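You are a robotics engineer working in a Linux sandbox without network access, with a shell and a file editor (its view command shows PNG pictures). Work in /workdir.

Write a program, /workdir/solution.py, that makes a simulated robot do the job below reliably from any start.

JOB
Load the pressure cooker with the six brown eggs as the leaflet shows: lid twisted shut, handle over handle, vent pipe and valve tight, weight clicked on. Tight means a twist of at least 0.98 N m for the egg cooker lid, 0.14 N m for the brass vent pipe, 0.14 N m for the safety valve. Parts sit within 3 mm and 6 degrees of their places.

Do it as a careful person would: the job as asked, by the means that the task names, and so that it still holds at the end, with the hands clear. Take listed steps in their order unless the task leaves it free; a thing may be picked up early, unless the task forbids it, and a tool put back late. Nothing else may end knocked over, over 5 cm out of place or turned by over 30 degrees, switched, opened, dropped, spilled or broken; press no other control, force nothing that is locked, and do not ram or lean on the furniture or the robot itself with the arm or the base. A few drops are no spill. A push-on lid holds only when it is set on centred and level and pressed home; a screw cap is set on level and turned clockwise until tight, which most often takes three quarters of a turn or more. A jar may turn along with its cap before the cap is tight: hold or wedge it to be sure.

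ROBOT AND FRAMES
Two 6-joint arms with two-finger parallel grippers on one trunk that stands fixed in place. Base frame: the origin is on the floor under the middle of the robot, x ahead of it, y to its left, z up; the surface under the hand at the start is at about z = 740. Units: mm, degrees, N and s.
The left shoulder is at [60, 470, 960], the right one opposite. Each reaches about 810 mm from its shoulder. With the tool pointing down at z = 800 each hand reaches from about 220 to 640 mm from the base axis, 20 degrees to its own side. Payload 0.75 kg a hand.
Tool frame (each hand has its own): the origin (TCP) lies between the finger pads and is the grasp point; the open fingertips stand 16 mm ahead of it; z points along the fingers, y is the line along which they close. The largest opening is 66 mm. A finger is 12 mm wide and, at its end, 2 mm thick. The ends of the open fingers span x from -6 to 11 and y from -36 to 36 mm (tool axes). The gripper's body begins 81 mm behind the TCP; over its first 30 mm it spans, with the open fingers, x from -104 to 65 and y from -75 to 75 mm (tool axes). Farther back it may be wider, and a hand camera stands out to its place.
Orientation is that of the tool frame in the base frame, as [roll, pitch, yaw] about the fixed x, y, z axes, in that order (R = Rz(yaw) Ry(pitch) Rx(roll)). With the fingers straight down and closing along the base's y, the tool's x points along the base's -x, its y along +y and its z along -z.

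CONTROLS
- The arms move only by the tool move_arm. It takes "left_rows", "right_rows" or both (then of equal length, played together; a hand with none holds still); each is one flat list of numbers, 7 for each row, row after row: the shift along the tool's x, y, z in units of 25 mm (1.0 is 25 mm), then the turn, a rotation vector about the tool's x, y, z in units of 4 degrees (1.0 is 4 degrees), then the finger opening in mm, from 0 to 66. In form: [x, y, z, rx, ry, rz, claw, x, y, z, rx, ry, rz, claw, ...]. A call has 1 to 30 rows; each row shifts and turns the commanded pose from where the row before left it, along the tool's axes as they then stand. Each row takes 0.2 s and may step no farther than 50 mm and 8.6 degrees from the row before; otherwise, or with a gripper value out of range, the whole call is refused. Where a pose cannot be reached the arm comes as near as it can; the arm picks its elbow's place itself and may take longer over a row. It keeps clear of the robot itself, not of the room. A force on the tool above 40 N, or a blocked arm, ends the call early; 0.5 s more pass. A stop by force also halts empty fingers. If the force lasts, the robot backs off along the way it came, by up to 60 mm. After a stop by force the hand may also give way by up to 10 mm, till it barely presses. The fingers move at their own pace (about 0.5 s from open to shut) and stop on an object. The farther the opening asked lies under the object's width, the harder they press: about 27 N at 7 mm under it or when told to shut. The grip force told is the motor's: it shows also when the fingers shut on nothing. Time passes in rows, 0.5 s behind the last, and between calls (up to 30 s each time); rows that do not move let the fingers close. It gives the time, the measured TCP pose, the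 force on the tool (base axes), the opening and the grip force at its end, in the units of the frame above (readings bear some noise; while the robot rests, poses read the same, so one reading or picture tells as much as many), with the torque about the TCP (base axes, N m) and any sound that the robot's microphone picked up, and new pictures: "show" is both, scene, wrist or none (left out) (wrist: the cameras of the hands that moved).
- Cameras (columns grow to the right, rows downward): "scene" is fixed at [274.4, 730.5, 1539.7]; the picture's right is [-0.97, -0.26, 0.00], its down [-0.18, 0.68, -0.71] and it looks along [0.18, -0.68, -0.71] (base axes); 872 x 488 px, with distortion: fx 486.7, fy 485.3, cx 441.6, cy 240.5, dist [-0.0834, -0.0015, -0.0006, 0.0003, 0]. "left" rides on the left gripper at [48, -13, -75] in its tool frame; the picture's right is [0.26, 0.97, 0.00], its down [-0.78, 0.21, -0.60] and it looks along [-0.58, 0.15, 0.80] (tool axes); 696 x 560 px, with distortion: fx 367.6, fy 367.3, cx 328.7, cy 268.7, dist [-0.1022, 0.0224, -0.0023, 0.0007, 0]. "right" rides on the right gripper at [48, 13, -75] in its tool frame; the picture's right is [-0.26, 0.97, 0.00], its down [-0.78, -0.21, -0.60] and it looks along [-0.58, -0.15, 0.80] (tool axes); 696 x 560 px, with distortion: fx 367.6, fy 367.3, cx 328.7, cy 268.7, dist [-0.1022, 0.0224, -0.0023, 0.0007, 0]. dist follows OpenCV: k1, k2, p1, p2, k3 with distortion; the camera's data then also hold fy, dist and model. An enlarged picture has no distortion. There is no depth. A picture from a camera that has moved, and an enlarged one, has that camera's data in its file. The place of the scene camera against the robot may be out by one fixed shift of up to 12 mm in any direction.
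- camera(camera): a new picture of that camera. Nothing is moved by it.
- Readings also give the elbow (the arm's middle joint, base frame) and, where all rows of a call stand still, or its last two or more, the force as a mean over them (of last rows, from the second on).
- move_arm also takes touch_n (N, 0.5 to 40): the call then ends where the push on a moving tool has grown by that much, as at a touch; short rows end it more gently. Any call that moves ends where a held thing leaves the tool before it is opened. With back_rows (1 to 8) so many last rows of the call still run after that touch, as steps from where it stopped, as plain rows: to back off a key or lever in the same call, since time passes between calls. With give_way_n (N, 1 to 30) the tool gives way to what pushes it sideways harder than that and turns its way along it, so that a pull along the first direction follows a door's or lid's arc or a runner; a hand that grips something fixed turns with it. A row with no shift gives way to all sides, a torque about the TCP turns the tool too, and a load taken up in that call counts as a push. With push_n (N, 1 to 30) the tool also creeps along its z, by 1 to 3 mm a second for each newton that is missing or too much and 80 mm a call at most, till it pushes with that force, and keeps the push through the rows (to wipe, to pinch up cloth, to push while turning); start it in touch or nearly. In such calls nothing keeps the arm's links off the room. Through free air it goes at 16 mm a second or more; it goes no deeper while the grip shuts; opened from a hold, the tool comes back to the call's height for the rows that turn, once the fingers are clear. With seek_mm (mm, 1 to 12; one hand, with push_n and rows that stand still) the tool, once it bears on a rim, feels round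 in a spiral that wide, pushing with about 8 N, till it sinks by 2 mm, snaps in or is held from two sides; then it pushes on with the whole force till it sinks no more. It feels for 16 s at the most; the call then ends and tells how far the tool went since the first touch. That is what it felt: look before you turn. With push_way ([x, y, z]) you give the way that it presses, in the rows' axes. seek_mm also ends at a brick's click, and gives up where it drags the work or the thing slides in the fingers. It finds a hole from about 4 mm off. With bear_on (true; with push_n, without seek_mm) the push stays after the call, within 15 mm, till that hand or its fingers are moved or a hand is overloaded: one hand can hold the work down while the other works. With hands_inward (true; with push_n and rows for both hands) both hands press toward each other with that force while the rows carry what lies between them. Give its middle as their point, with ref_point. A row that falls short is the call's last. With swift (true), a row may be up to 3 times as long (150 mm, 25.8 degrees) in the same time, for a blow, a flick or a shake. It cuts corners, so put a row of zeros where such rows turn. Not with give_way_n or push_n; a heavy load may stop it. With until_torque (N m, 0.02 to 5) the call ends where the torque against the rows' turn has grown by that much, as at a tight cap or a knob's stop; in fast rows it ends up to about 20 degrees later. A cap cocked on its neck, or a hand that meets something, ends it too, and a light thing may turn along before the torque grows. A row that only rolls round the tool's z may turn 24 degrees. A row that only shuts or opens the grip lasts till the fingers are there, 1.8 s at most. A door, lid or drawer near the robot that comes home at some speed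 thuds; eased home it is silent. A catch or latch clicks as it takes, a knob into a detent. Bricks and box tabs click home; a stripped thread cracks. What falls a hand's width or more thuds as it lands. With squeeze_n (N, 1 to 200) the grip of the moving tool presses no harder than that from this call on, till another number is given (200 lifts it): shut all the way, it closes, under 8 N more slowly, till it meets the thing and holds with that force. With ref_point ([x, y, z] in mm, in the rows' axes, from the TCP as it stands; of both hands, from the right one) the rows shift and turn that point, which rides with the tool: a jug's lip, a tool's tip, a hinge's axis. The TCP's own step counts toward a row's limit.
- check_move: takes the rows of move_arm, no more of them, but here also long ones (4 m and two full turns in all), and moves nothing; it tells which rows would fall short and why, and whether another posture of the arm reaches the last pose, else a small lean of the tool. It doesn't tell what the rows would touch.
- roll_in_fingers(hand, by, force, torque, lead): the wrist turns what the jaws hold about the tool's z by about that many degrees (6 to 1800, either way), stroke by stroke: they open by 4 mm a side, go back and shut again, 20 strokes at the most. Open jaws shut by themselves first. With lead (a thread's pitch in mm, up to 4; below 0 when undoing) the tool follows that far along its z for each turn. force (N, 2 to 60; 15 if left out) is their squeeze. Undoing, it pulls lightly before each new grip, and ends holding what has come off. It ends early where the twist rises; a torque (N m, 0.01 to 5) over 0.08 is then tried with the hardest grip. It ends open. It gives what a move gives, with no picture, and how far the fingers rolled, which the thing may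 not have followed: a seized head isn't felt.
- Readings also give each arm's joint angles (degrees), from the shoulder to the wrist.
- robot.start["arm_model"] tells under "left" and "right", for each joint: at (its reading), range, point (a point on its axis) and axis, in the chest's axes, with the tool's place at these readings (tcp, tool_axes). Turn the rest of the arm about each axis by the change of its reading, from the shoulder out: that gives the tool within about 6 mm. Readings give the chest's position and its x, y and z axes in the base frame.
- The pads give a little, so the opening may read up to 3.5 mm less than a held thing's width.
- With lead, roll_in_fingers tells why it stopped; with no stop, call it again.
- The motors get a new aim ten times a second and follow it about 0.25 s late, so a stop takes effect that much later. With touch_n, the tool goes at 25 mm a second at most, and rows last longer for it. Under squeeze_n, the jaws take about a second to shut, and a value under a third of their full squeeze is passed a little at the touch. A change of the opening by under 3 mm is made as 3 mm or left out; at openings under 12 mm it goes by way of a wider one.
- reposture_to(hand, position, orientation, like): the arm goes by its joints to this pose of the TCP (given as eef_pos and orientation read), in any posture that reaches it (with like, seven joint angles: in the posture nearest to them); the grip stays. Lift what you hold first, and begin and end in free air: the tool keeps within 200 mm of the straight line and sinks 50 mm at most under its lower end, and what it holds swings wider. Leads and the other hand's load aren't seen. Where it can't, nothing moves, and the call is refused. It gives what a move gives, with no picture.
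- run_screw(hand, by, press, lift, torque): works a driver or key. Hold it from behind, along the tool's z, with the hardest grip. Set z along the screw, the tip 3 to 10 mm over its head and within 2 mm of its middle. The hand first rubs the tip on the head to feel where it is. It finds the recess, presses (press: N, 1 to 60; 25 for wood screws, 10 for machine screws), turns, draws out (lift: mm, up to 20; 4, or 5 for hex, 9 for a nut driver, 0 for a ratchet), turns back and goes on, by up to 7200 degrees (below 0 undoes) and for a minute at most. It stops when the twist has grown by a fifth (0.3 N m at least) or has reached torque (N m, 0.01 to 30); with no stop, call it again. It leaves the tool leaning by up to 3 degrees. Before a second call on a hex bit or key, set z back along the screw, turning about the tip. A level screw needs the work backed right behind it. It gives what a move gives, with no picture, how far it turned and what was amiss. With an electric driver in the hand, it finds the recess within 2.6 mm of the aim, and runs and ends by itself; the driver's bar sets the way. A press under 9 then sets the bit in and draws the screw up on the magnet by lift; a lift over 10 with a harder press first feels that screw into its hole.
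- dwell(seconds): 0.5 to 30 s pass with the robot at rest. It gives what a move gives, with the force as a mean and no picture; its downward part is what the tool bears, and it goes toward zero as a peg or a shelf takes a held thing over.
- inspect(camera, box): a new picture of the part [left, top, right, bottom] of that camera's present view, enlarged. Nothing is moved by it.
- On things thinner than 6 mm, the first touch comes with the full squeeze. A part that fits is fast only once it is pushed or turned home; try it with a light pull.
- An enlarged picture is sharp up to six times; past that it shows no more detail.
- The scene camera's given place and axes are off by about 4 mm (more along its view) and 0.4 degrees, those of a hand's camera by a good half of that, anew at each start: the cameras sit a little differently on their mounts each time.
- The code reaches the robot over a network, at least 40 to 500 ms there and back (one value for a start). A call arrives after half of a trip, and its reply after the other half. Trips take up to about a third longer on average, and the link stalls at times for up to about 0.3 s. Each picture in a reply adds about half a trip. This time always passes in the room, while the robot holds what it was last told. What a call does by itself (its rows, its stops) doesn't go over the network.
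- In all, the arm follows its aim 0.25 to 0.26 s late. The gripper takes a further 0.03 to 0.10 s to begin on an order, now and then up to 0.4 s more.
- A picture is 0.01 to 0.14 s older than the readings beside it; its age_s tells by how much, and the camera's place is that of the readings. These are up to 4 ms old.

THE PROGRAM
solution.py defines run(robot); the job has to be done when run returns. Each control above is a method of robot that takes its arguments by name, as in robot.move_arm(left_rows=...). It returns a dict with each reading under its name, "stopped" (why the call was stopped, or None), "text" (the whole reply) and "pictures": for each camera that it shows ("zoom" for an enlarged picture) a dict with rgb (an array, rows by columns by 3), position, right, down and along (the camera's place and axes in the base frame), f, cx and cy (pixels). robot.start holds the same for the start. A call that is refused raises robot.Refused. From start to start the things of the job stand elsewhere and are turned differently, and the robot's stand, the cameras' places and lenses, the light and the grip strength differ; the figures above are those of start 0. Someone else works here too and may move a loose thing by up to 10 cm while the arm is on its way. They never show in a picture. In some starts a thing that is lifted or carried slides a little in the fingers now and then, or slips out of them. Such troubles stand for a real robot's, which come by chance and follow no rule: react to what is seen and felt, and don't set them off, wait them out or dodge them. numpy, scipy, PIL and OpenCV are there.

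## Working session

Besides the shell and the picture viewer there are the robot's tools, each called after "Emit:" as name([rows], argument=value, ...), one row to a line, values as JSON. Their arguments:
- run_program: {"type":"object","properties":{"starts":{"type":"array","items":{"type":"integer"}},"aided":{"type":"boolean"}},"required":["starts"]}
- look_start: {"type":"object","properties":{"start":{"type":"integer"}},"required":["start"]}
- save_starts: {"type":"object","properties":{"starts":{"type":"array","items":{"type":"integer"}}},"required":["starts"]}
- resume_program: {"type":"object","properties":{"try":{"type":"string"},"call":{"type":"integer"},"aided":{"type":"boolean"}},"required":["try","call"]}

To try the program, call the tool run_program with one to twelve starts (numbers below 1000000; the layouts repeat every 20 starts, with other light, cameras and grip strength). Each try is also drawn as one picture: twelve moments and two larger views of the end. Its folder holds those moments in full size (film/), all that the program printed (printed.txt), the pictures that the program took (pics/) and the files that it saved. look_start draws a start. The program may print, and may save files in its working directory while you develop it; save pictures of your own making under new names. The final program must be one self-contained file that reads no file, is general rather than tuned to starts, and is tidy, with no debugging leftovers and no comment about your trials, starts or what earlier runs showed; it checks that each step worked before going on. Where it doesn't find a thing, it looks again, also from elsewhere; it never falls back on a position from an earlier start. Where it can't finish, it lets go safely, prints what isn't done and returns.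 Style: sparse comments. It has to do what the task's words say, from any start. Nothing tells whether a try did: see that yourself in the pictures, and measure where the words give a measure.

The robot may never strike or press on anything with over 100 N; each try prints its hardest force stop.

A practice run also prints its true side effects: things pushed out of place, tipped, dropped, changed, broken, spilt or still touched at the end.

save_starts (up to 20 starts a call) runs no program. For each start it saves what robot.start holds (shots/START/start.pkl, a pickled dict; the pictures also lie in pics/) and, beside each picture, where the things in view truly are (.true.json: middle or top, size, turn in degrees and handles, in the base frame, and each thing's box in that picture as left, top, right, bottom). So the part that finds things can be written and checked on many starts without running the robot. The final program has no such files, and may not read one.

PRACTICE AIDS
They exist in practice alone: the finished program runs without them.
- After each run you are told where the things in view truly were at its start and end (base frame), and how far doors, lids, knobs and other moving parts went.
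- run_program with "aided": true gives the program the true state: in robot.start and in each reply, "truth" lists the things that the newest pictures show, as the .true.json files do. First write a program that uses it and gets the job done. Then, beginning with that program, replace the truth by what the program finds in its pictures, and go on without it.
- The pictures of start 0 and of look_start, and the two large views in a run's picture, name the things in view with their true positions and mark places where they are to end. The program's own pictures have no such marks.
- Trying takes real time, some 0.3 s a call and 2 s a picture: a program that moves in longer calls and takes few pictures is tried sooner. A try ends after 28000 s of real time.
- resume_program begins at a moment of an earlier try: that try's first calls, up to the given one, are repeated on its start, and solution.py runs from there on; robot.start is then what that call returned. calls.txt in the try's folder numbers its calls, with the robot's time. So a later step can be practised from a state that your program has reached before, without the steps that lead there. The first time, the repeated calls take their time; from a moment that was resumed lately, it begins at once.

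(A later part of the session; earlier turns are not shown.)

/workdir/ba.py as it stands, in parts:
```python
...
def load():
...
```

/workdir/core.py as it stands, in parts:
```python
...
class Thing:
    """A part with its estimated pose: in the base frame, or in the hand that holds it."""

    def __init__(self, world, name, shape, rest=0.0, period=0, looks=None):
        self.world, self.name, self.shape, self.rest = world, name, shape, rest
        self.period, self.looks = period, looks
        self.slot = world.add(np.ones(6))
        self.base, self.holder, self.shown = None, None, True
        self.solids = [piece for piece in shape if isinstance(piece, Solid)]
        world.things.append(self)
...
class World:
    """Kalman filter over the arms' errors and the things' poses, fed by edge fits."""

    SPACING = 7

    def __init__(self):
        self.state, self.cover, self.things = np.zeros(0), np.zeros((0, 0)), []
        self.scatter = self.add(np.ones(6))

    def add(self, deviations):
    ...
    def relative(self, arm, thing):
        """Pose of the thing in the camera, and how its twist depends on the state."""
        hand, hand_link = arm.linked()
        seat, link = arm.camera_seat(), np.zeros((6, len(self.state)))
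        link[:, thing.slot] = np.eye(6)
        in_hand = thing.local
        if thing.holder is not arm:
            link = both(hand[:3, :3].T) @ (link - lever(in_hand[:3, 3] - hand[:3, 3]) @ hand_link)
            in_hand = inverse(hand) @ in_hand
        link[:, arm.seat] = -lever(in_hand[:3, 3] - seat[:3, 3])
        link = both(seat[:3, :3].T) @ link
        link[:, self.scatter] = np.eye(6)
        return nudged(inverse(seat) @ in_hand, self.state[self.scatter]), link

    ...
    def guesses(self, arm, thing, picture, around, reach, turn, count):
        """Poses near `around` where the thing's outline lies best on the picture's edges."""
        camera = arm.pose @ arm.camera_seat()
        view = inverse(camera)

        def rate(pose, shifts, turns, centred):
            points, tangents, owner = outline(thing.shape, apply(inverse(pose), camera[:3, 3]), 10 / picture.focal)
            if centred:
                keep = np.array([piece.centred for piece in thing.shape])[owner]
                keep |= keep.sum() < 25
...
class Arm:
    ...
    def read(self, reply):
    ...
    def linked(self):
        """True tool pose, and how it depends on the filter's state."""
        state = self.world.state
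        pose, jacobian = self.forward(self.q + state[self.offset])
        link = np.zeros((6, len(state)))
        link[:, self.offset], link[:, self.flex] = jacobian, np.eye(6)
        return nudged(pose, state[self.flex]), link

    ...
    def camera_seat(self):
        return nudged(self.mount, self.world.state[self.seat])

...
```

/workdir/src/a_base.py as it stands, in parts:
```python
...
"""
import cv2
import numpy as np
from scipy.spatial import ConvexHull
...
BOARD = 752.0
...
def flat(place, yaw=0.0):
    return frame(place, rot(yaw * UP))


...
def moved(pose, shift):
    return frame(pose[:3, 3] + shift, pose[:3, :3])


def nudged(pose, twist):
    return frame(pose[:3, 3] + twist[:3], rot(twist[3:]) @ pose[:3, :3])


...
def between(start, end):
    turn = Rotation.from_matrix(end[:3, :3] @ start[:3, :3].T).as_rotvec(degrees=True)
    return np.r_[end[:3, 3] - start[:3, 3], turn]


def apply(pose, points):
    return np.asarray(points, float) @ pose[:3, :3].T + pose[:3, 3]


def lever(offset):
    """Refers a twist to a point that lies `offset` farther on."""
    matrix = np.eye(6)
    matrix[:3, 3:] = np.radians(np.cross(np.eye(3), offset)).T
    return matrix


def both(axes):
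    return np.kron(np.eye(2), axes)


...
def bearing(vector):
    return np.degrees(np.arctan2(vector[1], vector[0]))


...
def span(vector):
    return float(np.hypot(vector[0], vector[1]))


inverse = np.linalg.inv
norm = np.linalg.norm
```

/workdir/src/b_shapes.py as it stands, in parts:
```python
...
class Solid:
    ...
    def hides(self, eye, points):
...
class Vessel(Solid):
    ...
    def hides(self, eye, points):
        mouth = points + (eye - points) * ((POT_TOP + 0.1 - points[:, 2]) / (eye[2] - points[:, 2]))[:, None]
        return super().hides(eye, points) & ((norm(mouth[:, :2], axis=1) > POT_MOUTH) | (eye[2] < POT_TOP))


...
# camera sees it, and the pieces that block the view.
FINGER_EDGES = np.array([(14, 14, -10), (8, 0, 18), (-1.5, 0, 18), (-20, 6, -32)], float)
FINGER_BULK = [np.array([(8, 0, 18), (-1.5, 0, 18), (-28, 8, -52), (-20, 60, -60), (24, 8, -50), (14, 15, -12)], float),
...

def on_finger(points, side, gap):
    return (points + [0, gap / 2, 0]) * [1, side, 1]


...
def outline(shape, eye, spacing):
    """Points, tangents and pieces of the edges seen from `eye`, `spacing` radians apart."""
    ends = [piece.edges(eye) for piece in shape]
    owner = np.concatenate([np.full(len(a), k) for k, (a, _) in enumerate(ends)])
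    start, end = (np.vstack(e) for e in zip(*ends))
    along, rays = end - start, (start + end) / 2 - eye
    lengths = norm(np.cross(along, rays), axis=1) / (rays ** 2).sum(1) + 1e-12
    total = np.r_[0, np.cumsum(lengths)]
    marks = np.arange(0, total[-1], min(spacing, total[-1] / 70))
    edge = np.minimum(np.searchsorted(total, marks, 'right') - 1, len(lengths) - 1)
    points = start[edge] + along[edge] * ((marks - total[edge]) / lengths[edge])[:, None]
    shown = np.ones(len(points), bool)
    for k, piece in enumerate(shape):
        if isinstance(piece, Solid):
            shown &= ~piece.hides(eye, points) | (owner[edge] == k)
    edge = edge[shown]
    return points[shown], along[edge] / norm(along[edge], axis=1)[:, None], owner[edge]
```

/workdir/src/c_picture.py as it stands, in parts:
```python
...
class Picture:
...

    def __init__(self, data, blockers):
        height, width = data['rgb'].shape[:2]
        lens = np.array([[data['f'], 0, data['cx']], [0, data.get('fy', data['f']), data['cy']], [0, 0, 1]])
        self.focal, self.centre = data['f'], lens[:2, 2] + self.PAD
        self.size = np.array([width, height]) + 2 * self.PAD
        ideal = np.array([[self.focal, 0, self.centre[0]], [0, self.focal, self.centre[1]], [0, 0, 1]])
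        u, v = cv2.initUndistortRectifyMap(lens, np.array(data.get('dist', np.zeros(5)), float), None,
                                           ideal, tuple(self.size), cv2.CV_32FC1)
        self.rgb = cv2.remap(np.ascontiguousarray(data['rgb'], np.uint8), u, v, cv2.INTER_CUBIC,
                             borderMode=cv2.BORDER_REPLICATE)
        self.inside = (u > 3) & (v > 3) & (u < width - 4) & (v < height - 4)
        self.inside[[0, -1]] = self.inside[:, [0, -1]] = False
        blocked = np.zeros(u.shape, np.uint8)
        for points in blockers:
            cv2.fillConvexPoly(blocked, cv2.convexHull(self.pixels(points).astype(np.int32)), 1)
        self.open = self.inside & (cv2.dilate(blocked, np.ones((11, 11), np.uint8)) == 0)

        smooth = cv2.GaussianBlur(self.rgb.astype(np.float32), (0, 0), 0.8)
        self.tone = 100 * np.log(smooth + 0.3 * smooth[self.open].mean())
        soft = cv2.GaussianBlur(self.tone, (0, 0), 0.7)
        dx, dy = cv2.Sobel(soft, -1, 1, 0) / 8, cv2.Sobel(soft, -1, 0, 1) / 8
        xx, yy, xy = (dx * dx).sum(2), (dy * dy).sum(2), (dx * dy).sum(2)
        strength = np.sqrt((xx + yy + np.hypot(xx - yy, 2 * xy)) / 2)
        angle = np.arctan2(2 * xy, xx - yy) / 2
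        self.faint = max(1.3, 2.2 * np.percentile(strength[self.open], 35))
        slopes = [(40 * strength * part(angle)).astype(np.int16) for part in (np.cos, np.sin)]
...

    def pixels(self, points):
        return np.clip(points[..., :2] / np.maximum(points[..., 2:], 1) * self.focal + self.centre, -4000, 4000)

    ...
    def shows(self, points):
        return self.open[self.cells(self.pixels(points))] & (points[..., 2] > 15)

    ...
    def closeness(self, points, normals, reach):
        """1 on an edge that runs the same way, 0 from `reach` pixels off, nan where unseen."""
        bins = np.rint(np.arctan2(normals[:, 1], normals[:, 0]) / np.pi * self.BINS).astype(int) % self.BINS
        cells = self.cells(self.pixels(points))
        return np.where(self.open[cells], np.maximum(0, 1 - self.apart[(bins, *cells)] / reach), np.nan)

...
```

View /workdir/pics/m.png

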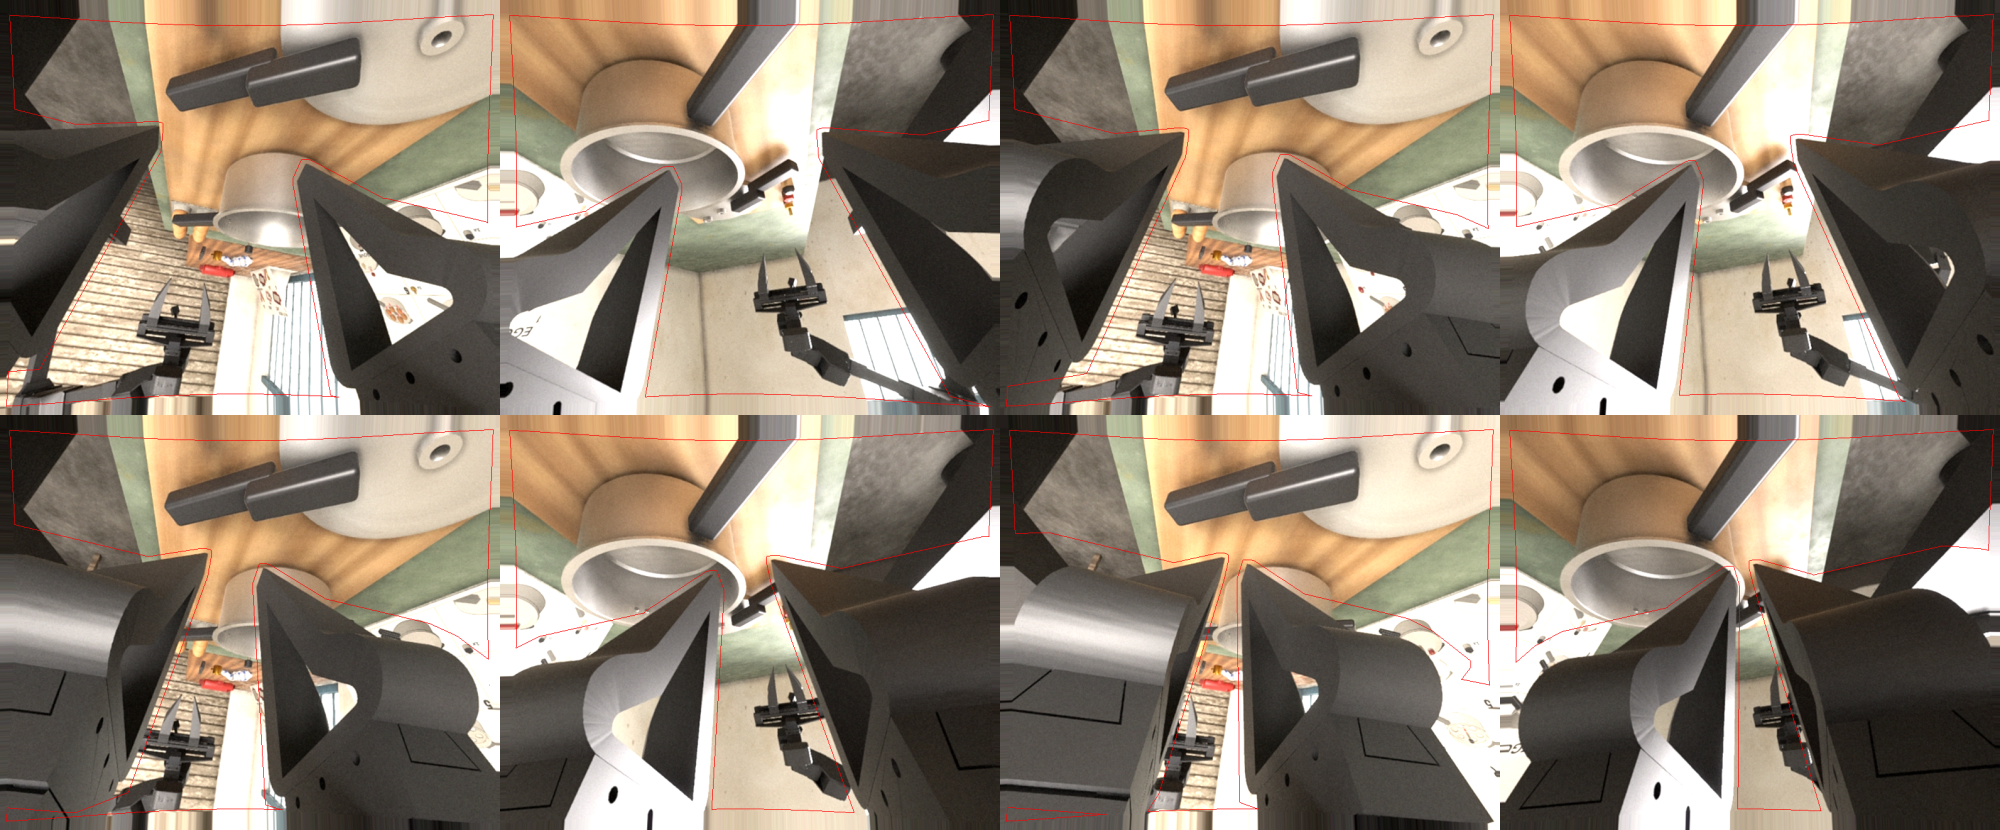

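```bash
cd /workdir && df -h . | tail -1 && python3 - <<'EOF'
import re
s=open('src/b_shapes.py').read()
a=s.index("FINGER_EDGES ="); b=s.index("def on_finger")
s=s[:a]+'''FINGER_EDGES = np.array([[(13.3, 13.1, -8.9), (8.2, 2.5, 16.2)], [(6.9, 0.2, 17.5), (-0.8, 0, 17.1)],
                         [(-2.6, 0.25, 14.6), (-19.2, 4.75, -32.5)]])
FINGER_BULK = [np.array([(7.9, 0, 17.6), (7.9, 1.9, 17.6), (-1.7, 0, 17.1), (-32, 8, -68), (-30, 80, -68),
                         (19, 6, -45), (14.5, 16, -15)]),
               np.array([(x, y, z) for x, z in ((14, -22), (18, -28), (19, -40), (-20, -55), (0, -22))
                         for y in (7, 42)], float)]


'''+s[b:]
open('src/b_shapes.py','w').write(s)

s=open('src/c_picture.py').read()
s=s.replace("def __init__(self, data, blockers):","def __init__(self, data):")
a=s.index("        self.inside = (u > 3)"); b=s.index("        smooth = cv2.GaussianBlur")
s=s[:a]+'''        self.open = (u > 3) & (v > 3) & (u < width - 4) & (v < height - 4)
        self.open[[0, -1]] = self.open[:, [0, -1]] = False

'''+s[b:]
s=s.replace('''    def pixels(self, points):''','''    def block(self, points):
        blocked = cv2.fillConvexPoly(np.zeros(self.open.shape, np.uint8),
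                                     cv2.convexHull(self.pixels(points).astype(np.int32)), 1)
        self.open &= cv2.dilate(blocked, np.ones((9, 9), np.uint8)) == 0

    def pixels(self, points):''')
open('src/c_picture.py','w').write(s)
EOF
cat > src/d_world.py <<'EOF'


# ---------------------------------------------------------------- the estimate

Fit = namedtuple('Fit', 'share surprise count state cover')


class Thing:
    """A part with its estimated pose: in the base frame, or in the hand that holds it."""

    def __init__(self, world, name, shape, rest=0.0, period=0, looks=None):
        self.world, self.name, self.shape, self.rest = world, name, shape, rest
        self.period, self.looks = period, looks
        self.slot = world.add(np.ones(6))
        self.base, self.holder, self.shown = None, None, True
        self.solids = [piece for piece in shape if isinstance(piece, Solid)]
        self.radius = self.solids[0].radius if self.solids else 60.0
        world.things.append(self)

    def put(self, pose, shift, turn, rise=0.4, lean=0.2, holder=None):
        self.base, self.holder = pose, holder
        self.world.reset(self.slot, [shift, shift, rise, lean, lean, turn])

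    @property
    def local(self):
        return nudged(self.base, self.world.state[self.slot])

    @property
    def pose(self):
        return self.holder.pose @ self.local if self.holder else self.local

    @property
    def place(self):
        return self.pose[:3, 3]

    @property
    def yaw(self):
        return bearing(self.pose[:3, 0])

    def distance(self, points):
        points = apply(inverse(self.pose), points)
        return np.min([solid.distance(points) for solid in self.solids], axis=0)


class World:
    """Kalman filter over the arms' errors and the things' poses, fed by edge fits."""

    SPACING = 7

    def __init__(self):
        self.state, self.cover, self.things = np.zeros(0), np.zeros((0, 0)), []
        self.scatter = self.add(np.ones(6))

    def add(self, deviations):
        slot = slice(len(self.state), len(self.state) + 6)
        self.state, self.cover = np.pad(self.state, (0, 6)), np.pad(self.cover, (0, 6))
        self.reset(slot, deviations)
        return slot

    def reset(self, slot, deviations, keep=0.0):
        self.state[slot] *= keep
        self.cover[slot] *= keep
        self.cover[:, slot] *= keep
        self.loosen(slot, np.sqrt(1 - keep ** 2) * np.array(deviations, float))

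    def loosen(self, slot, deviations):
        self.cover[slot, slot] += np.diag(np.array(deviations, float) ** 2)

    def present(self):
        return [thing for thing in self.things if thing.base is not None and thing.shown]

    def relative(self, arm, thing):
        """Pose of the thing in the camera, and how its twist depends on the state."""
        hand, hand_link = arm.linked()
        seat, link = arm.camera_seat(), np.zeros((6, len(self.state)))
        link[:, thing.slot] = np.eye(6)
        in_hand = thing.local
        if thing.holder is not arm:
            link = both(hand[:3, :3].T) @ (link - lever(in_hand[:3, 3] - hand[:3, 3]) @ hand_link)
            in_hand = inverse(hand) @ in_hand
        link[:, arm.seat] = -lever(in_hand[:3, 3] - seat[:3, 3])
        link = both(seat[:3, :3].T) @ link
        link[:, self.scatter] = np.eye(6)
        return nudged(inverse(seat) @ in_hand, self.state[self.scatter]), link

    def edges(self, arm, thing, picture):
        """The thing's edge points that nothing else hides, in its own axes, and their weight."""
        eye, pose = arm.camera[:3, 3], thing.pose
        points, tangents, _, spacing = outline(thing.shape, apply(inverse(pose), eye), self.SPACING / picture.focal)
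        shown = np.ones(len(points), bool)
        for other in self.present():
            if other is not thing:
                back = inverse(other.pose)
                there, eye_there = apply(back @ pose, points), apply(back, eye)
                for solid in other.solids:
                    shown &= ~solid.hides(eye_there, there)
        return points[shown], tangents[shown], spacing * picture.focal / self.SPACING

    def fit(self, arm, thing, picture, guess=None):
        """Fits the thing's edges, starting from the pose `guess`. The estimate stays as it is."""
        self.reset(self.scatter, np.zeros(6))
        ray = self.relative(arm, thing)[0][:3, 3]
        self.loosen(self.scatter, [0.15 + norm(ray) / 1500] * 3 + [0.25] * 3)
        self.cover[:3, :3] += np.outer(ray, ray) * (0.002 + 0.3 * norm(ray) / picture.focal / thing.radius) ** 2
        prior, result = self.state.copy(), Fit(0.0, 0.0, 0, None, None)
        if guess is not None:
            self.state[thing.slot] = between(thing.base, inverse(arm.pose) @ guess if thing.holder else guess)
        for step, reach in enumerate((6, 4, 3, 2, 2)):
            pose, link = self.relative(arm, thing)
            if step % 2 == 0:
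                points, tangents, weight = self.edges(arm, thing, picture)
            seen = apply(pose, points)
            shown = picture.shows(seen)
            if shown.sum() < 20:
                break
            seen = seen[shown]
            normals = picture.normals(seen, tangents[shown] @ pose[:3, :3].T)
            offsets = picture.offsets(seen, normals, reach)
            weights = weight * np.nan_to_num(1 / (1 + (offsets / (0.4 + reach / 4)) ** 2) ** 2)
            slope = np.c_[normals, -(normals * seen[:, :2]).sum(1) / seen[:, 2]] * picture.focal / seen[:, 2:]
            slope = np.c_[slope, np.radians(np.cross(seen - pose[:3, 3], slope))]
            information = slope.T * weights @ slope
            pull = slope.T @ (weights * np.nan_to_num(offsets)) + information @ link @ (self.state - prior)
            spread = link @ self.cover @ link.T
            blend = inverse(np.eye(6) + information @ spread)
            gain = self.cover @ link.T @ blend
            self.state = prior + gain @ pull
        else:
            match = (np.abs(offsets) < 1.3) & (picture.closeness(seen, normals, 2.5) > 0)
            self.last = seen, match
            share = match.sum() / (len(match) + 6)
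            if thing.looks and not thing.looks(picture, pose):
                share = 0.0
            result = Fit(share, blend @ pull @ spread @ blend @ pull, len(match), self.state,
                         self.cover - gain @ information @ link @ self.cover)
        self.state = prior
        return result

    def guesses(self, arm, thing, picture, around, reach, turn, count):
        """Poses near `around` where the thing's outline lies best on the picture's edges."""
        view = inverse(arm.camera)

        def rate(pose, shifts, turns, centred):
            points, tangents, owner, _ = outline(thing.shape, inverse(view @ pose)[:3, 3], 10 / picture.focal)
            if centred:
                keep = np.array([piece.centred for piece in thing.shape])[owner]
                keep |= keep.sum() < 25
                points, tangents = points[keep][::1 + keep.sum() // 120], tangents[keep][::1 + keep.sum() // 120]
            rates = []
            for angle in turns:
                seen_pose = view @ pose @ flat([0, 0, 0], angle)
                seen = apply(seen_pose, points)
                near = picture.closeness(seen + (shifts @ view[:3, :3].T)[:, None],
                                         picture.normals(seen, tangents @ seen_pose[:3, :3].T), 4.5)
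                rates.append(np.nansum(near, 1) / (0.8 * np.isfinite(near).sum(1) + 0.2 * len(points) + 3))
            return np.array(rates)

        def grid(half, step):
            line = np.arange(-(half // step), half // step + 1) * step
            return np.stack([*np.meshgrid(line, line), np.zeros((len(line),) * 2)], -1).reshape(-1, 3)

        found, tile = [], min(reach, 45)
        for block in grid(reach + tile - 1, 2 * tile):
            pose = moved(around, block)
            seen = apply(view, pose[:3, 3])
            if reach > tile and not (within_table(pose[:3, 3]) and span(seen) < 1.4 * seen[2] and norm(seen) < 650):
                continue
            shifts = grid(tile, min(tile, 2.5 * norm(seen) / picture.focal))
            rates = rate(pose, shifts, [0], turn > 4)[0]
            for _ in range(min(count, 3)):
                best = shifts[rates.argmax()]
                found.append((rates.max(), moved(pose, best)))
                rates[norm(shifts - best, axis=1) < 8] = 0
        found = sorted(found, key=lambda item: -item[0])[:2 * count]
        if thing.period and turn > 1:
            turn, fine = min(turn, thing.period / 2), np.arange(-10, 10.1, 1.25)
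            fine, shifts = fine[np.abs(fine) <= turn], grid(2, 2)
            for k, (_, pose) in enumerate(found):
                options = []
                for angle in np.arange(-((turn + 9) // 20), (turn + 9) // 20 + 1) * 20:
                    rates = rate(pose @ flat([0, 0, 0], angle), shifts, fine, False)
                    i, j = np.unravel_index(rates.argmax(), rates.shape)
                    options.append((rates.max(), moved(pose, shifts[j]) @ flat([0, 0, 0], angle + fine[i])))
                found[k] = max(options, key=lambda item: item[0])
        return [pose for merit, pose in sorted(found, key=lambda item: -item[0])[:count] if merit > 0.15]

    def accept(self, fit):
        self.state, self.cover = fit.state, (fit.cover + fit.cover.T) / 2

    def track(self, arm, thing, picture, least=0.5):
        """Refines a thing that is about where it should be. Returns whether it was seen."""
        self.reset(self.scatter, np.zeros(6))
        pose, link = self.relative(arm, thing)
        if picture.shows(apply(pose, self.edges(arm, thing, picture)[0])).sum() < 20:
            return False
        doubt = np.sqrt(np.diag(link @ self.cover @ link.T))
        starts = [None]
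        if doubt[:3].max() * picture.focal / norm(pose[:3, 3]) > 1.5 or thing.period and doubt[3:].max() > 0.7:
            starts += self.guesses(arm, thing, picture, thing.pose, min(45, 3 * doubt[:3].max() + 2),
                                   3 * doubt[3:].max(), 2)
        fit = max((self.fit(arm, thing, picture, start) for start in starts),
                  key=lambda fit: fit.share - fit.surprise / 150)
        seen = fit.share >= least and fit.surprise < 30
        self.report('track', arm, thing, picture, fit, seen)
        if seen:
            self.accept(fit)
        return seen

    def search(self, arm, things, picture, around, reach, least=0.6):
        """Looks for things of one kind that stand on the board near `around`. Returns those found."""
        things, found = list(things), []
        around = flat([*around[:2], BOARD + things[0].rest])
        for pose in self.guesses(arm, things[0], picture, around, reach, 180, 2 + 3 * len(things)):
            thing = things[len(found)]
            if any(span(other.place - pose[:3, 3]) < 0.75 * (other.radius + thing.radius)
                   for other in self.present() if other not in things[len(found):] and not other.holder):
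                continue
            before = thing.base, thing.holder, self.state.copy(), self.cover.copy()
            thing.put(pose, 50, 20)
            fit = self.fit(arm, thing, picture)
            self.report('search', arm, thing, picture, fit, fit.share >= least and fit.surprise < 30)
            if fit.share >= least and fit.surprise < 30:
                self.accept(fit)
                found.append(thing)
                if len(found) == len(things):
                    break
            else:
                thing.base, thing.holder, self.state, self.cover = before
        return found

    def report(self, *details):
        pass
EOF
python3 - <<'EOF'
s=open('/workdir/src/b_shapes.py').read()
s=s.replace('''    """Points, tangents and pieces of the edges seen from `eye`, `spacing` radians apart."""''','''    """Points, tangents and pieces of the edges seen from `eye`, and the angle between the points."""''')
s=s.replace('''    marks = np.arange(0, total[-1], min(spacing, total[-1] / 70))
''','''    spacing = min(spacing, total[-1] / 70)
    marks = np.arange(0, total[-1], spacing)
''').replace("[:, None], owner[edge]\n","[:, None], owner[edge], spacing\n")
open('/workdir/src/b_shapes.py','w').write(s)
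s=open('/workdir/src/a_base.py').read()
s=s.replace("import cv2\n","from collections import namedtuple\n\nimport cv2\n")
s=s.replace('''inverse = np.linalg.inv''','''def within_table(place):
    return 260 < place[0] < 740 and abs(place[1]) < 560


inverse = np.linalg.inv''')
open('/workdir/src/a_base.py','w').write(s)
EOF
cat t7.py | head -40; python3 - <<'EOF'
import pickle,numpy as np
for n in range(20):
    st=pickle.load(open(f'/workdir/shots/{n}/start.pkl','rb'))
    print(n,st['left_eef_pos'],st['left_orientation'],st['right_eef_pos'],st['right_orientation'],st['chest position'])
print(st['arm_model'])
EOF
```

```text
/dev/vda        252G  1.9G   80G   3% /
from core import *
import pickle,time
np.set_printoptions(suppress=True,precision=2,linewidth=200)
class Rb: start=pickle.load(open('shots/0/start.pkl','rb'))
W=World()
for side in ('left','right'):
    a=Arm(Rb,side,W); print(a.q,a.mount.round(2),np.sign(a.axes[5]@a.tool[:3,2]))
    t=time.time()
    for yaw in (-150,-90,0,90,150):
        P=down([450,a.hand*200,900],yaw,10); q=a.posture(P); print(yaw,q, None if q is None else between(a.forward(q)[0],P))
    print(time.time()-t)
print(down([0,0,0],0,10).round(2))
0 [281.1, 69.9, 1073.9] [178.9, -0.6, 179.8] [303.6, -182.0, 1118.4] [-179.1, -0.7, -179.7] [0.1, -0.0, 959.8]
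1 [278.9, 76.7, 1049.0] [178.9, -0.6, 179.8] [303.1, -182.3, 1121.8] [-179.1, -0.7, -179.8] [-0.1, -0.0, 960.0]
2 [287.3, 31.7, 1044.7] [178.8, -0.6, 179.8] [289.6, -203.7, 1129.1] [-179.2, -0.7, -179.8] [0.1, 0.1, 960.1]
3 [280.0, 73.4, 1079.9] [179.0, -0.6, 179.9] [456.0, -383.2, 1024.4] [-179.7, -1.2, -179.8] [-0.0, -0.0, 959.9]
4 [345.5, 73.0, 999.7] [178.9, -0.8, 179.8] [405.3, -284.3, 1037.6] [-179.4, -1.1, -179.8] [0.1, -0.2, 959.8]
5 [286.5, 38.7, 1039.2] [178.8, -0.7, 179.6] [323.5, -265.3, 1075.3] [-179.3, -0.9, -179.8] [0.1, 0.0, 960.0]
6 [346.4, 66.1, 999.7] [178.9, -0.8, 179.8] [302.7, -183.6, 1090.8] [-179.0, -0.7, -179.8] [0.0, 0.1, 960.0]
7 [285.7, 43.6, 1068.1] [178.9, -0.6, 179.7] [382.5, -245.1, 1064.4] [-179.3, -1.0, -179.9] [0.1, 0.0, 960.1]
8 [286.0, 40.1, 1034.7] [178.8, -0.6, 179.5] [455.4, -352.3, 1030.2] [-179.7, -1.1, 179.6] [0.1, -0.1, 959.7]
9 [283.0, 59.3, 1056.1] [178.9, -0.5, 179.8] [438.3, -395.2, 1025.8] [-179.6, -1.2, -179.8] [0.1, -0.1, 959.9]
10 [350.6, 38.9, 998.9] [178.8, -0.8, 179.7] [355.6, -219.6, 1053.5] [-179.2, -0.9, -179.8] [0.1, -0.1, 960.0]
11 [285.7, 45.7, 1070.2] [178.8, -0.7, 179.8] [381.4, -325.8, 1041.4] [-179.6, -1.0, -179.8] [-0.0, 0.1, 960.1]
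12 [345.1, 73.2, 1000.3] [179.0, -0.7, 179.6] [278.2, -219.8, 1128.0] [-179.2, -0.7, -179.9] [0.0, 0.0, 959.9]
13 [351.5, 30.5, 999.3] [178.9, -0.8, 179.8] [313.3, -277.7, 1107.8] [-179.4, -0.7, -179.9] [0.0, -0.2, 960.1]
14 [351.6, 26.8, 999.2] [178.8, -0.8, 179.6] [284.3, -211.3, 1124.5] [-179.2, -0.6, -179.8] [0.1, 0.2, 960.0]
15 [347.1, 66.7, 1022.5] [178.8, -0.8, 179.8] [318.8, -270.8, 1109.9] [-179.4, -0.8, -179.8] [-0.1, 0.0, 960.0]
16 [279.9, 73.6, 1062.2] [178.9, -0.7, 179.8] [304.6, -180.2, 1122.4] [-179.2, -0.7, -179.8] [0.1, -0.0, 960.1]
17 [344.3, 77.6, 1000.0] [178.9, -0.8, 179.8] [381.5, -277.4, 1065.9] [-179.4, -1.0, -179.9] [-0.0, -0.0, 960.1]
18 [343.9, 79.6, 1000.3] [178.9, -0.6, 179.8] [297.5, -191.0, 1120.6] [-179.3, -0.7, -179.7] [0.0, -0.1, 960.1]
19 [286.6, 37.7, 1048.3] [178.8, -0.6, 179.7] [337.4, -246.3, 1060.8] [-179.3, -0.9, -179.8] [0.2, -0.0, 960.0]
{'left': {'at': [62.36, 29.09, 0.0, 50.37, 0.02, 101.91, 62.0], 'range': [[-175.0, 175.0], [-104.0, 70.0], [0.0, 0.0], [2.0, 178.0], [-175.0, 175.0], [-105.0, 126.0], [-175.0, 175.0]], 'point': [[60.0, 470.0, -48.1], [60.0, 470.0, 0.0], [60.0, 470.0, 0.0], [151.8, 294.7, 233.2], [243.0, 120.5, 269.8], [288.7, 33.4, 288.1], [287.5, 35.6, 183.4]], 'axis': [[0.0, 0.0, -1.0], [0.8859, 0.464, 0.0], [0.0, 0.0, 0.0], [0.8859, 0.464, 0.0], [-0.4561, 0.8709, -0.1829], [0.8859, 0.4639, -0.0003], [0.0114, -0.0211, 0.9997]], 'slides': [False, False, False, False, False, False, False], 'tcp': [286.5, 37.6, 88.4], 'tool_axes': [[-0.9999, 0.0053, 0.0107], [0.0056, 0.9998, 0.021], [-0.0106, 0.0211, -0.9997]]}, 'right': {'at': [38.87, 0.16, 0.0, 89.68, 0.04, 91.38, 38.59], 'range': [[-175.0, 175.0], [-104.0, 70.0], [0.0, 0.0], [2.0, 178.0], [-175.0, 175.0], [-105.0, 126.0], [-175.0, 175.0]], 'point': [[60.0, -470.0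, -48.0], [60.0, -470.0, 0.0], [60.0, -470.0, 0.0], [107.0, -432.1, 299.8], [262.7, -306.6, 300.4], [340.6, -243.8, 300.6], [338.8, -245.2, 195.9]], 'axis': [[0.0, 0.0, 1.0], [-0.6276, 0.7786, 0.0], [0.0, 0.0, 0.0], [-0.6276, 0.7786, 0.0], [0.7786, 0.6275, 0.0027], [-0.6276, 0.7786, 0.0007], [-0.017, -0.0129, -0.9998]], 'slides': [False, False, False, False, False, False, False], 'tcp': [337.3, -246.4, 100.9], 'tool_axes': [[-0.9999, -0.0041, 0.0163], [-0.0043, 0.9999, -0.0128], [-0.0162, -0.0129, -0.9998]]}}
```

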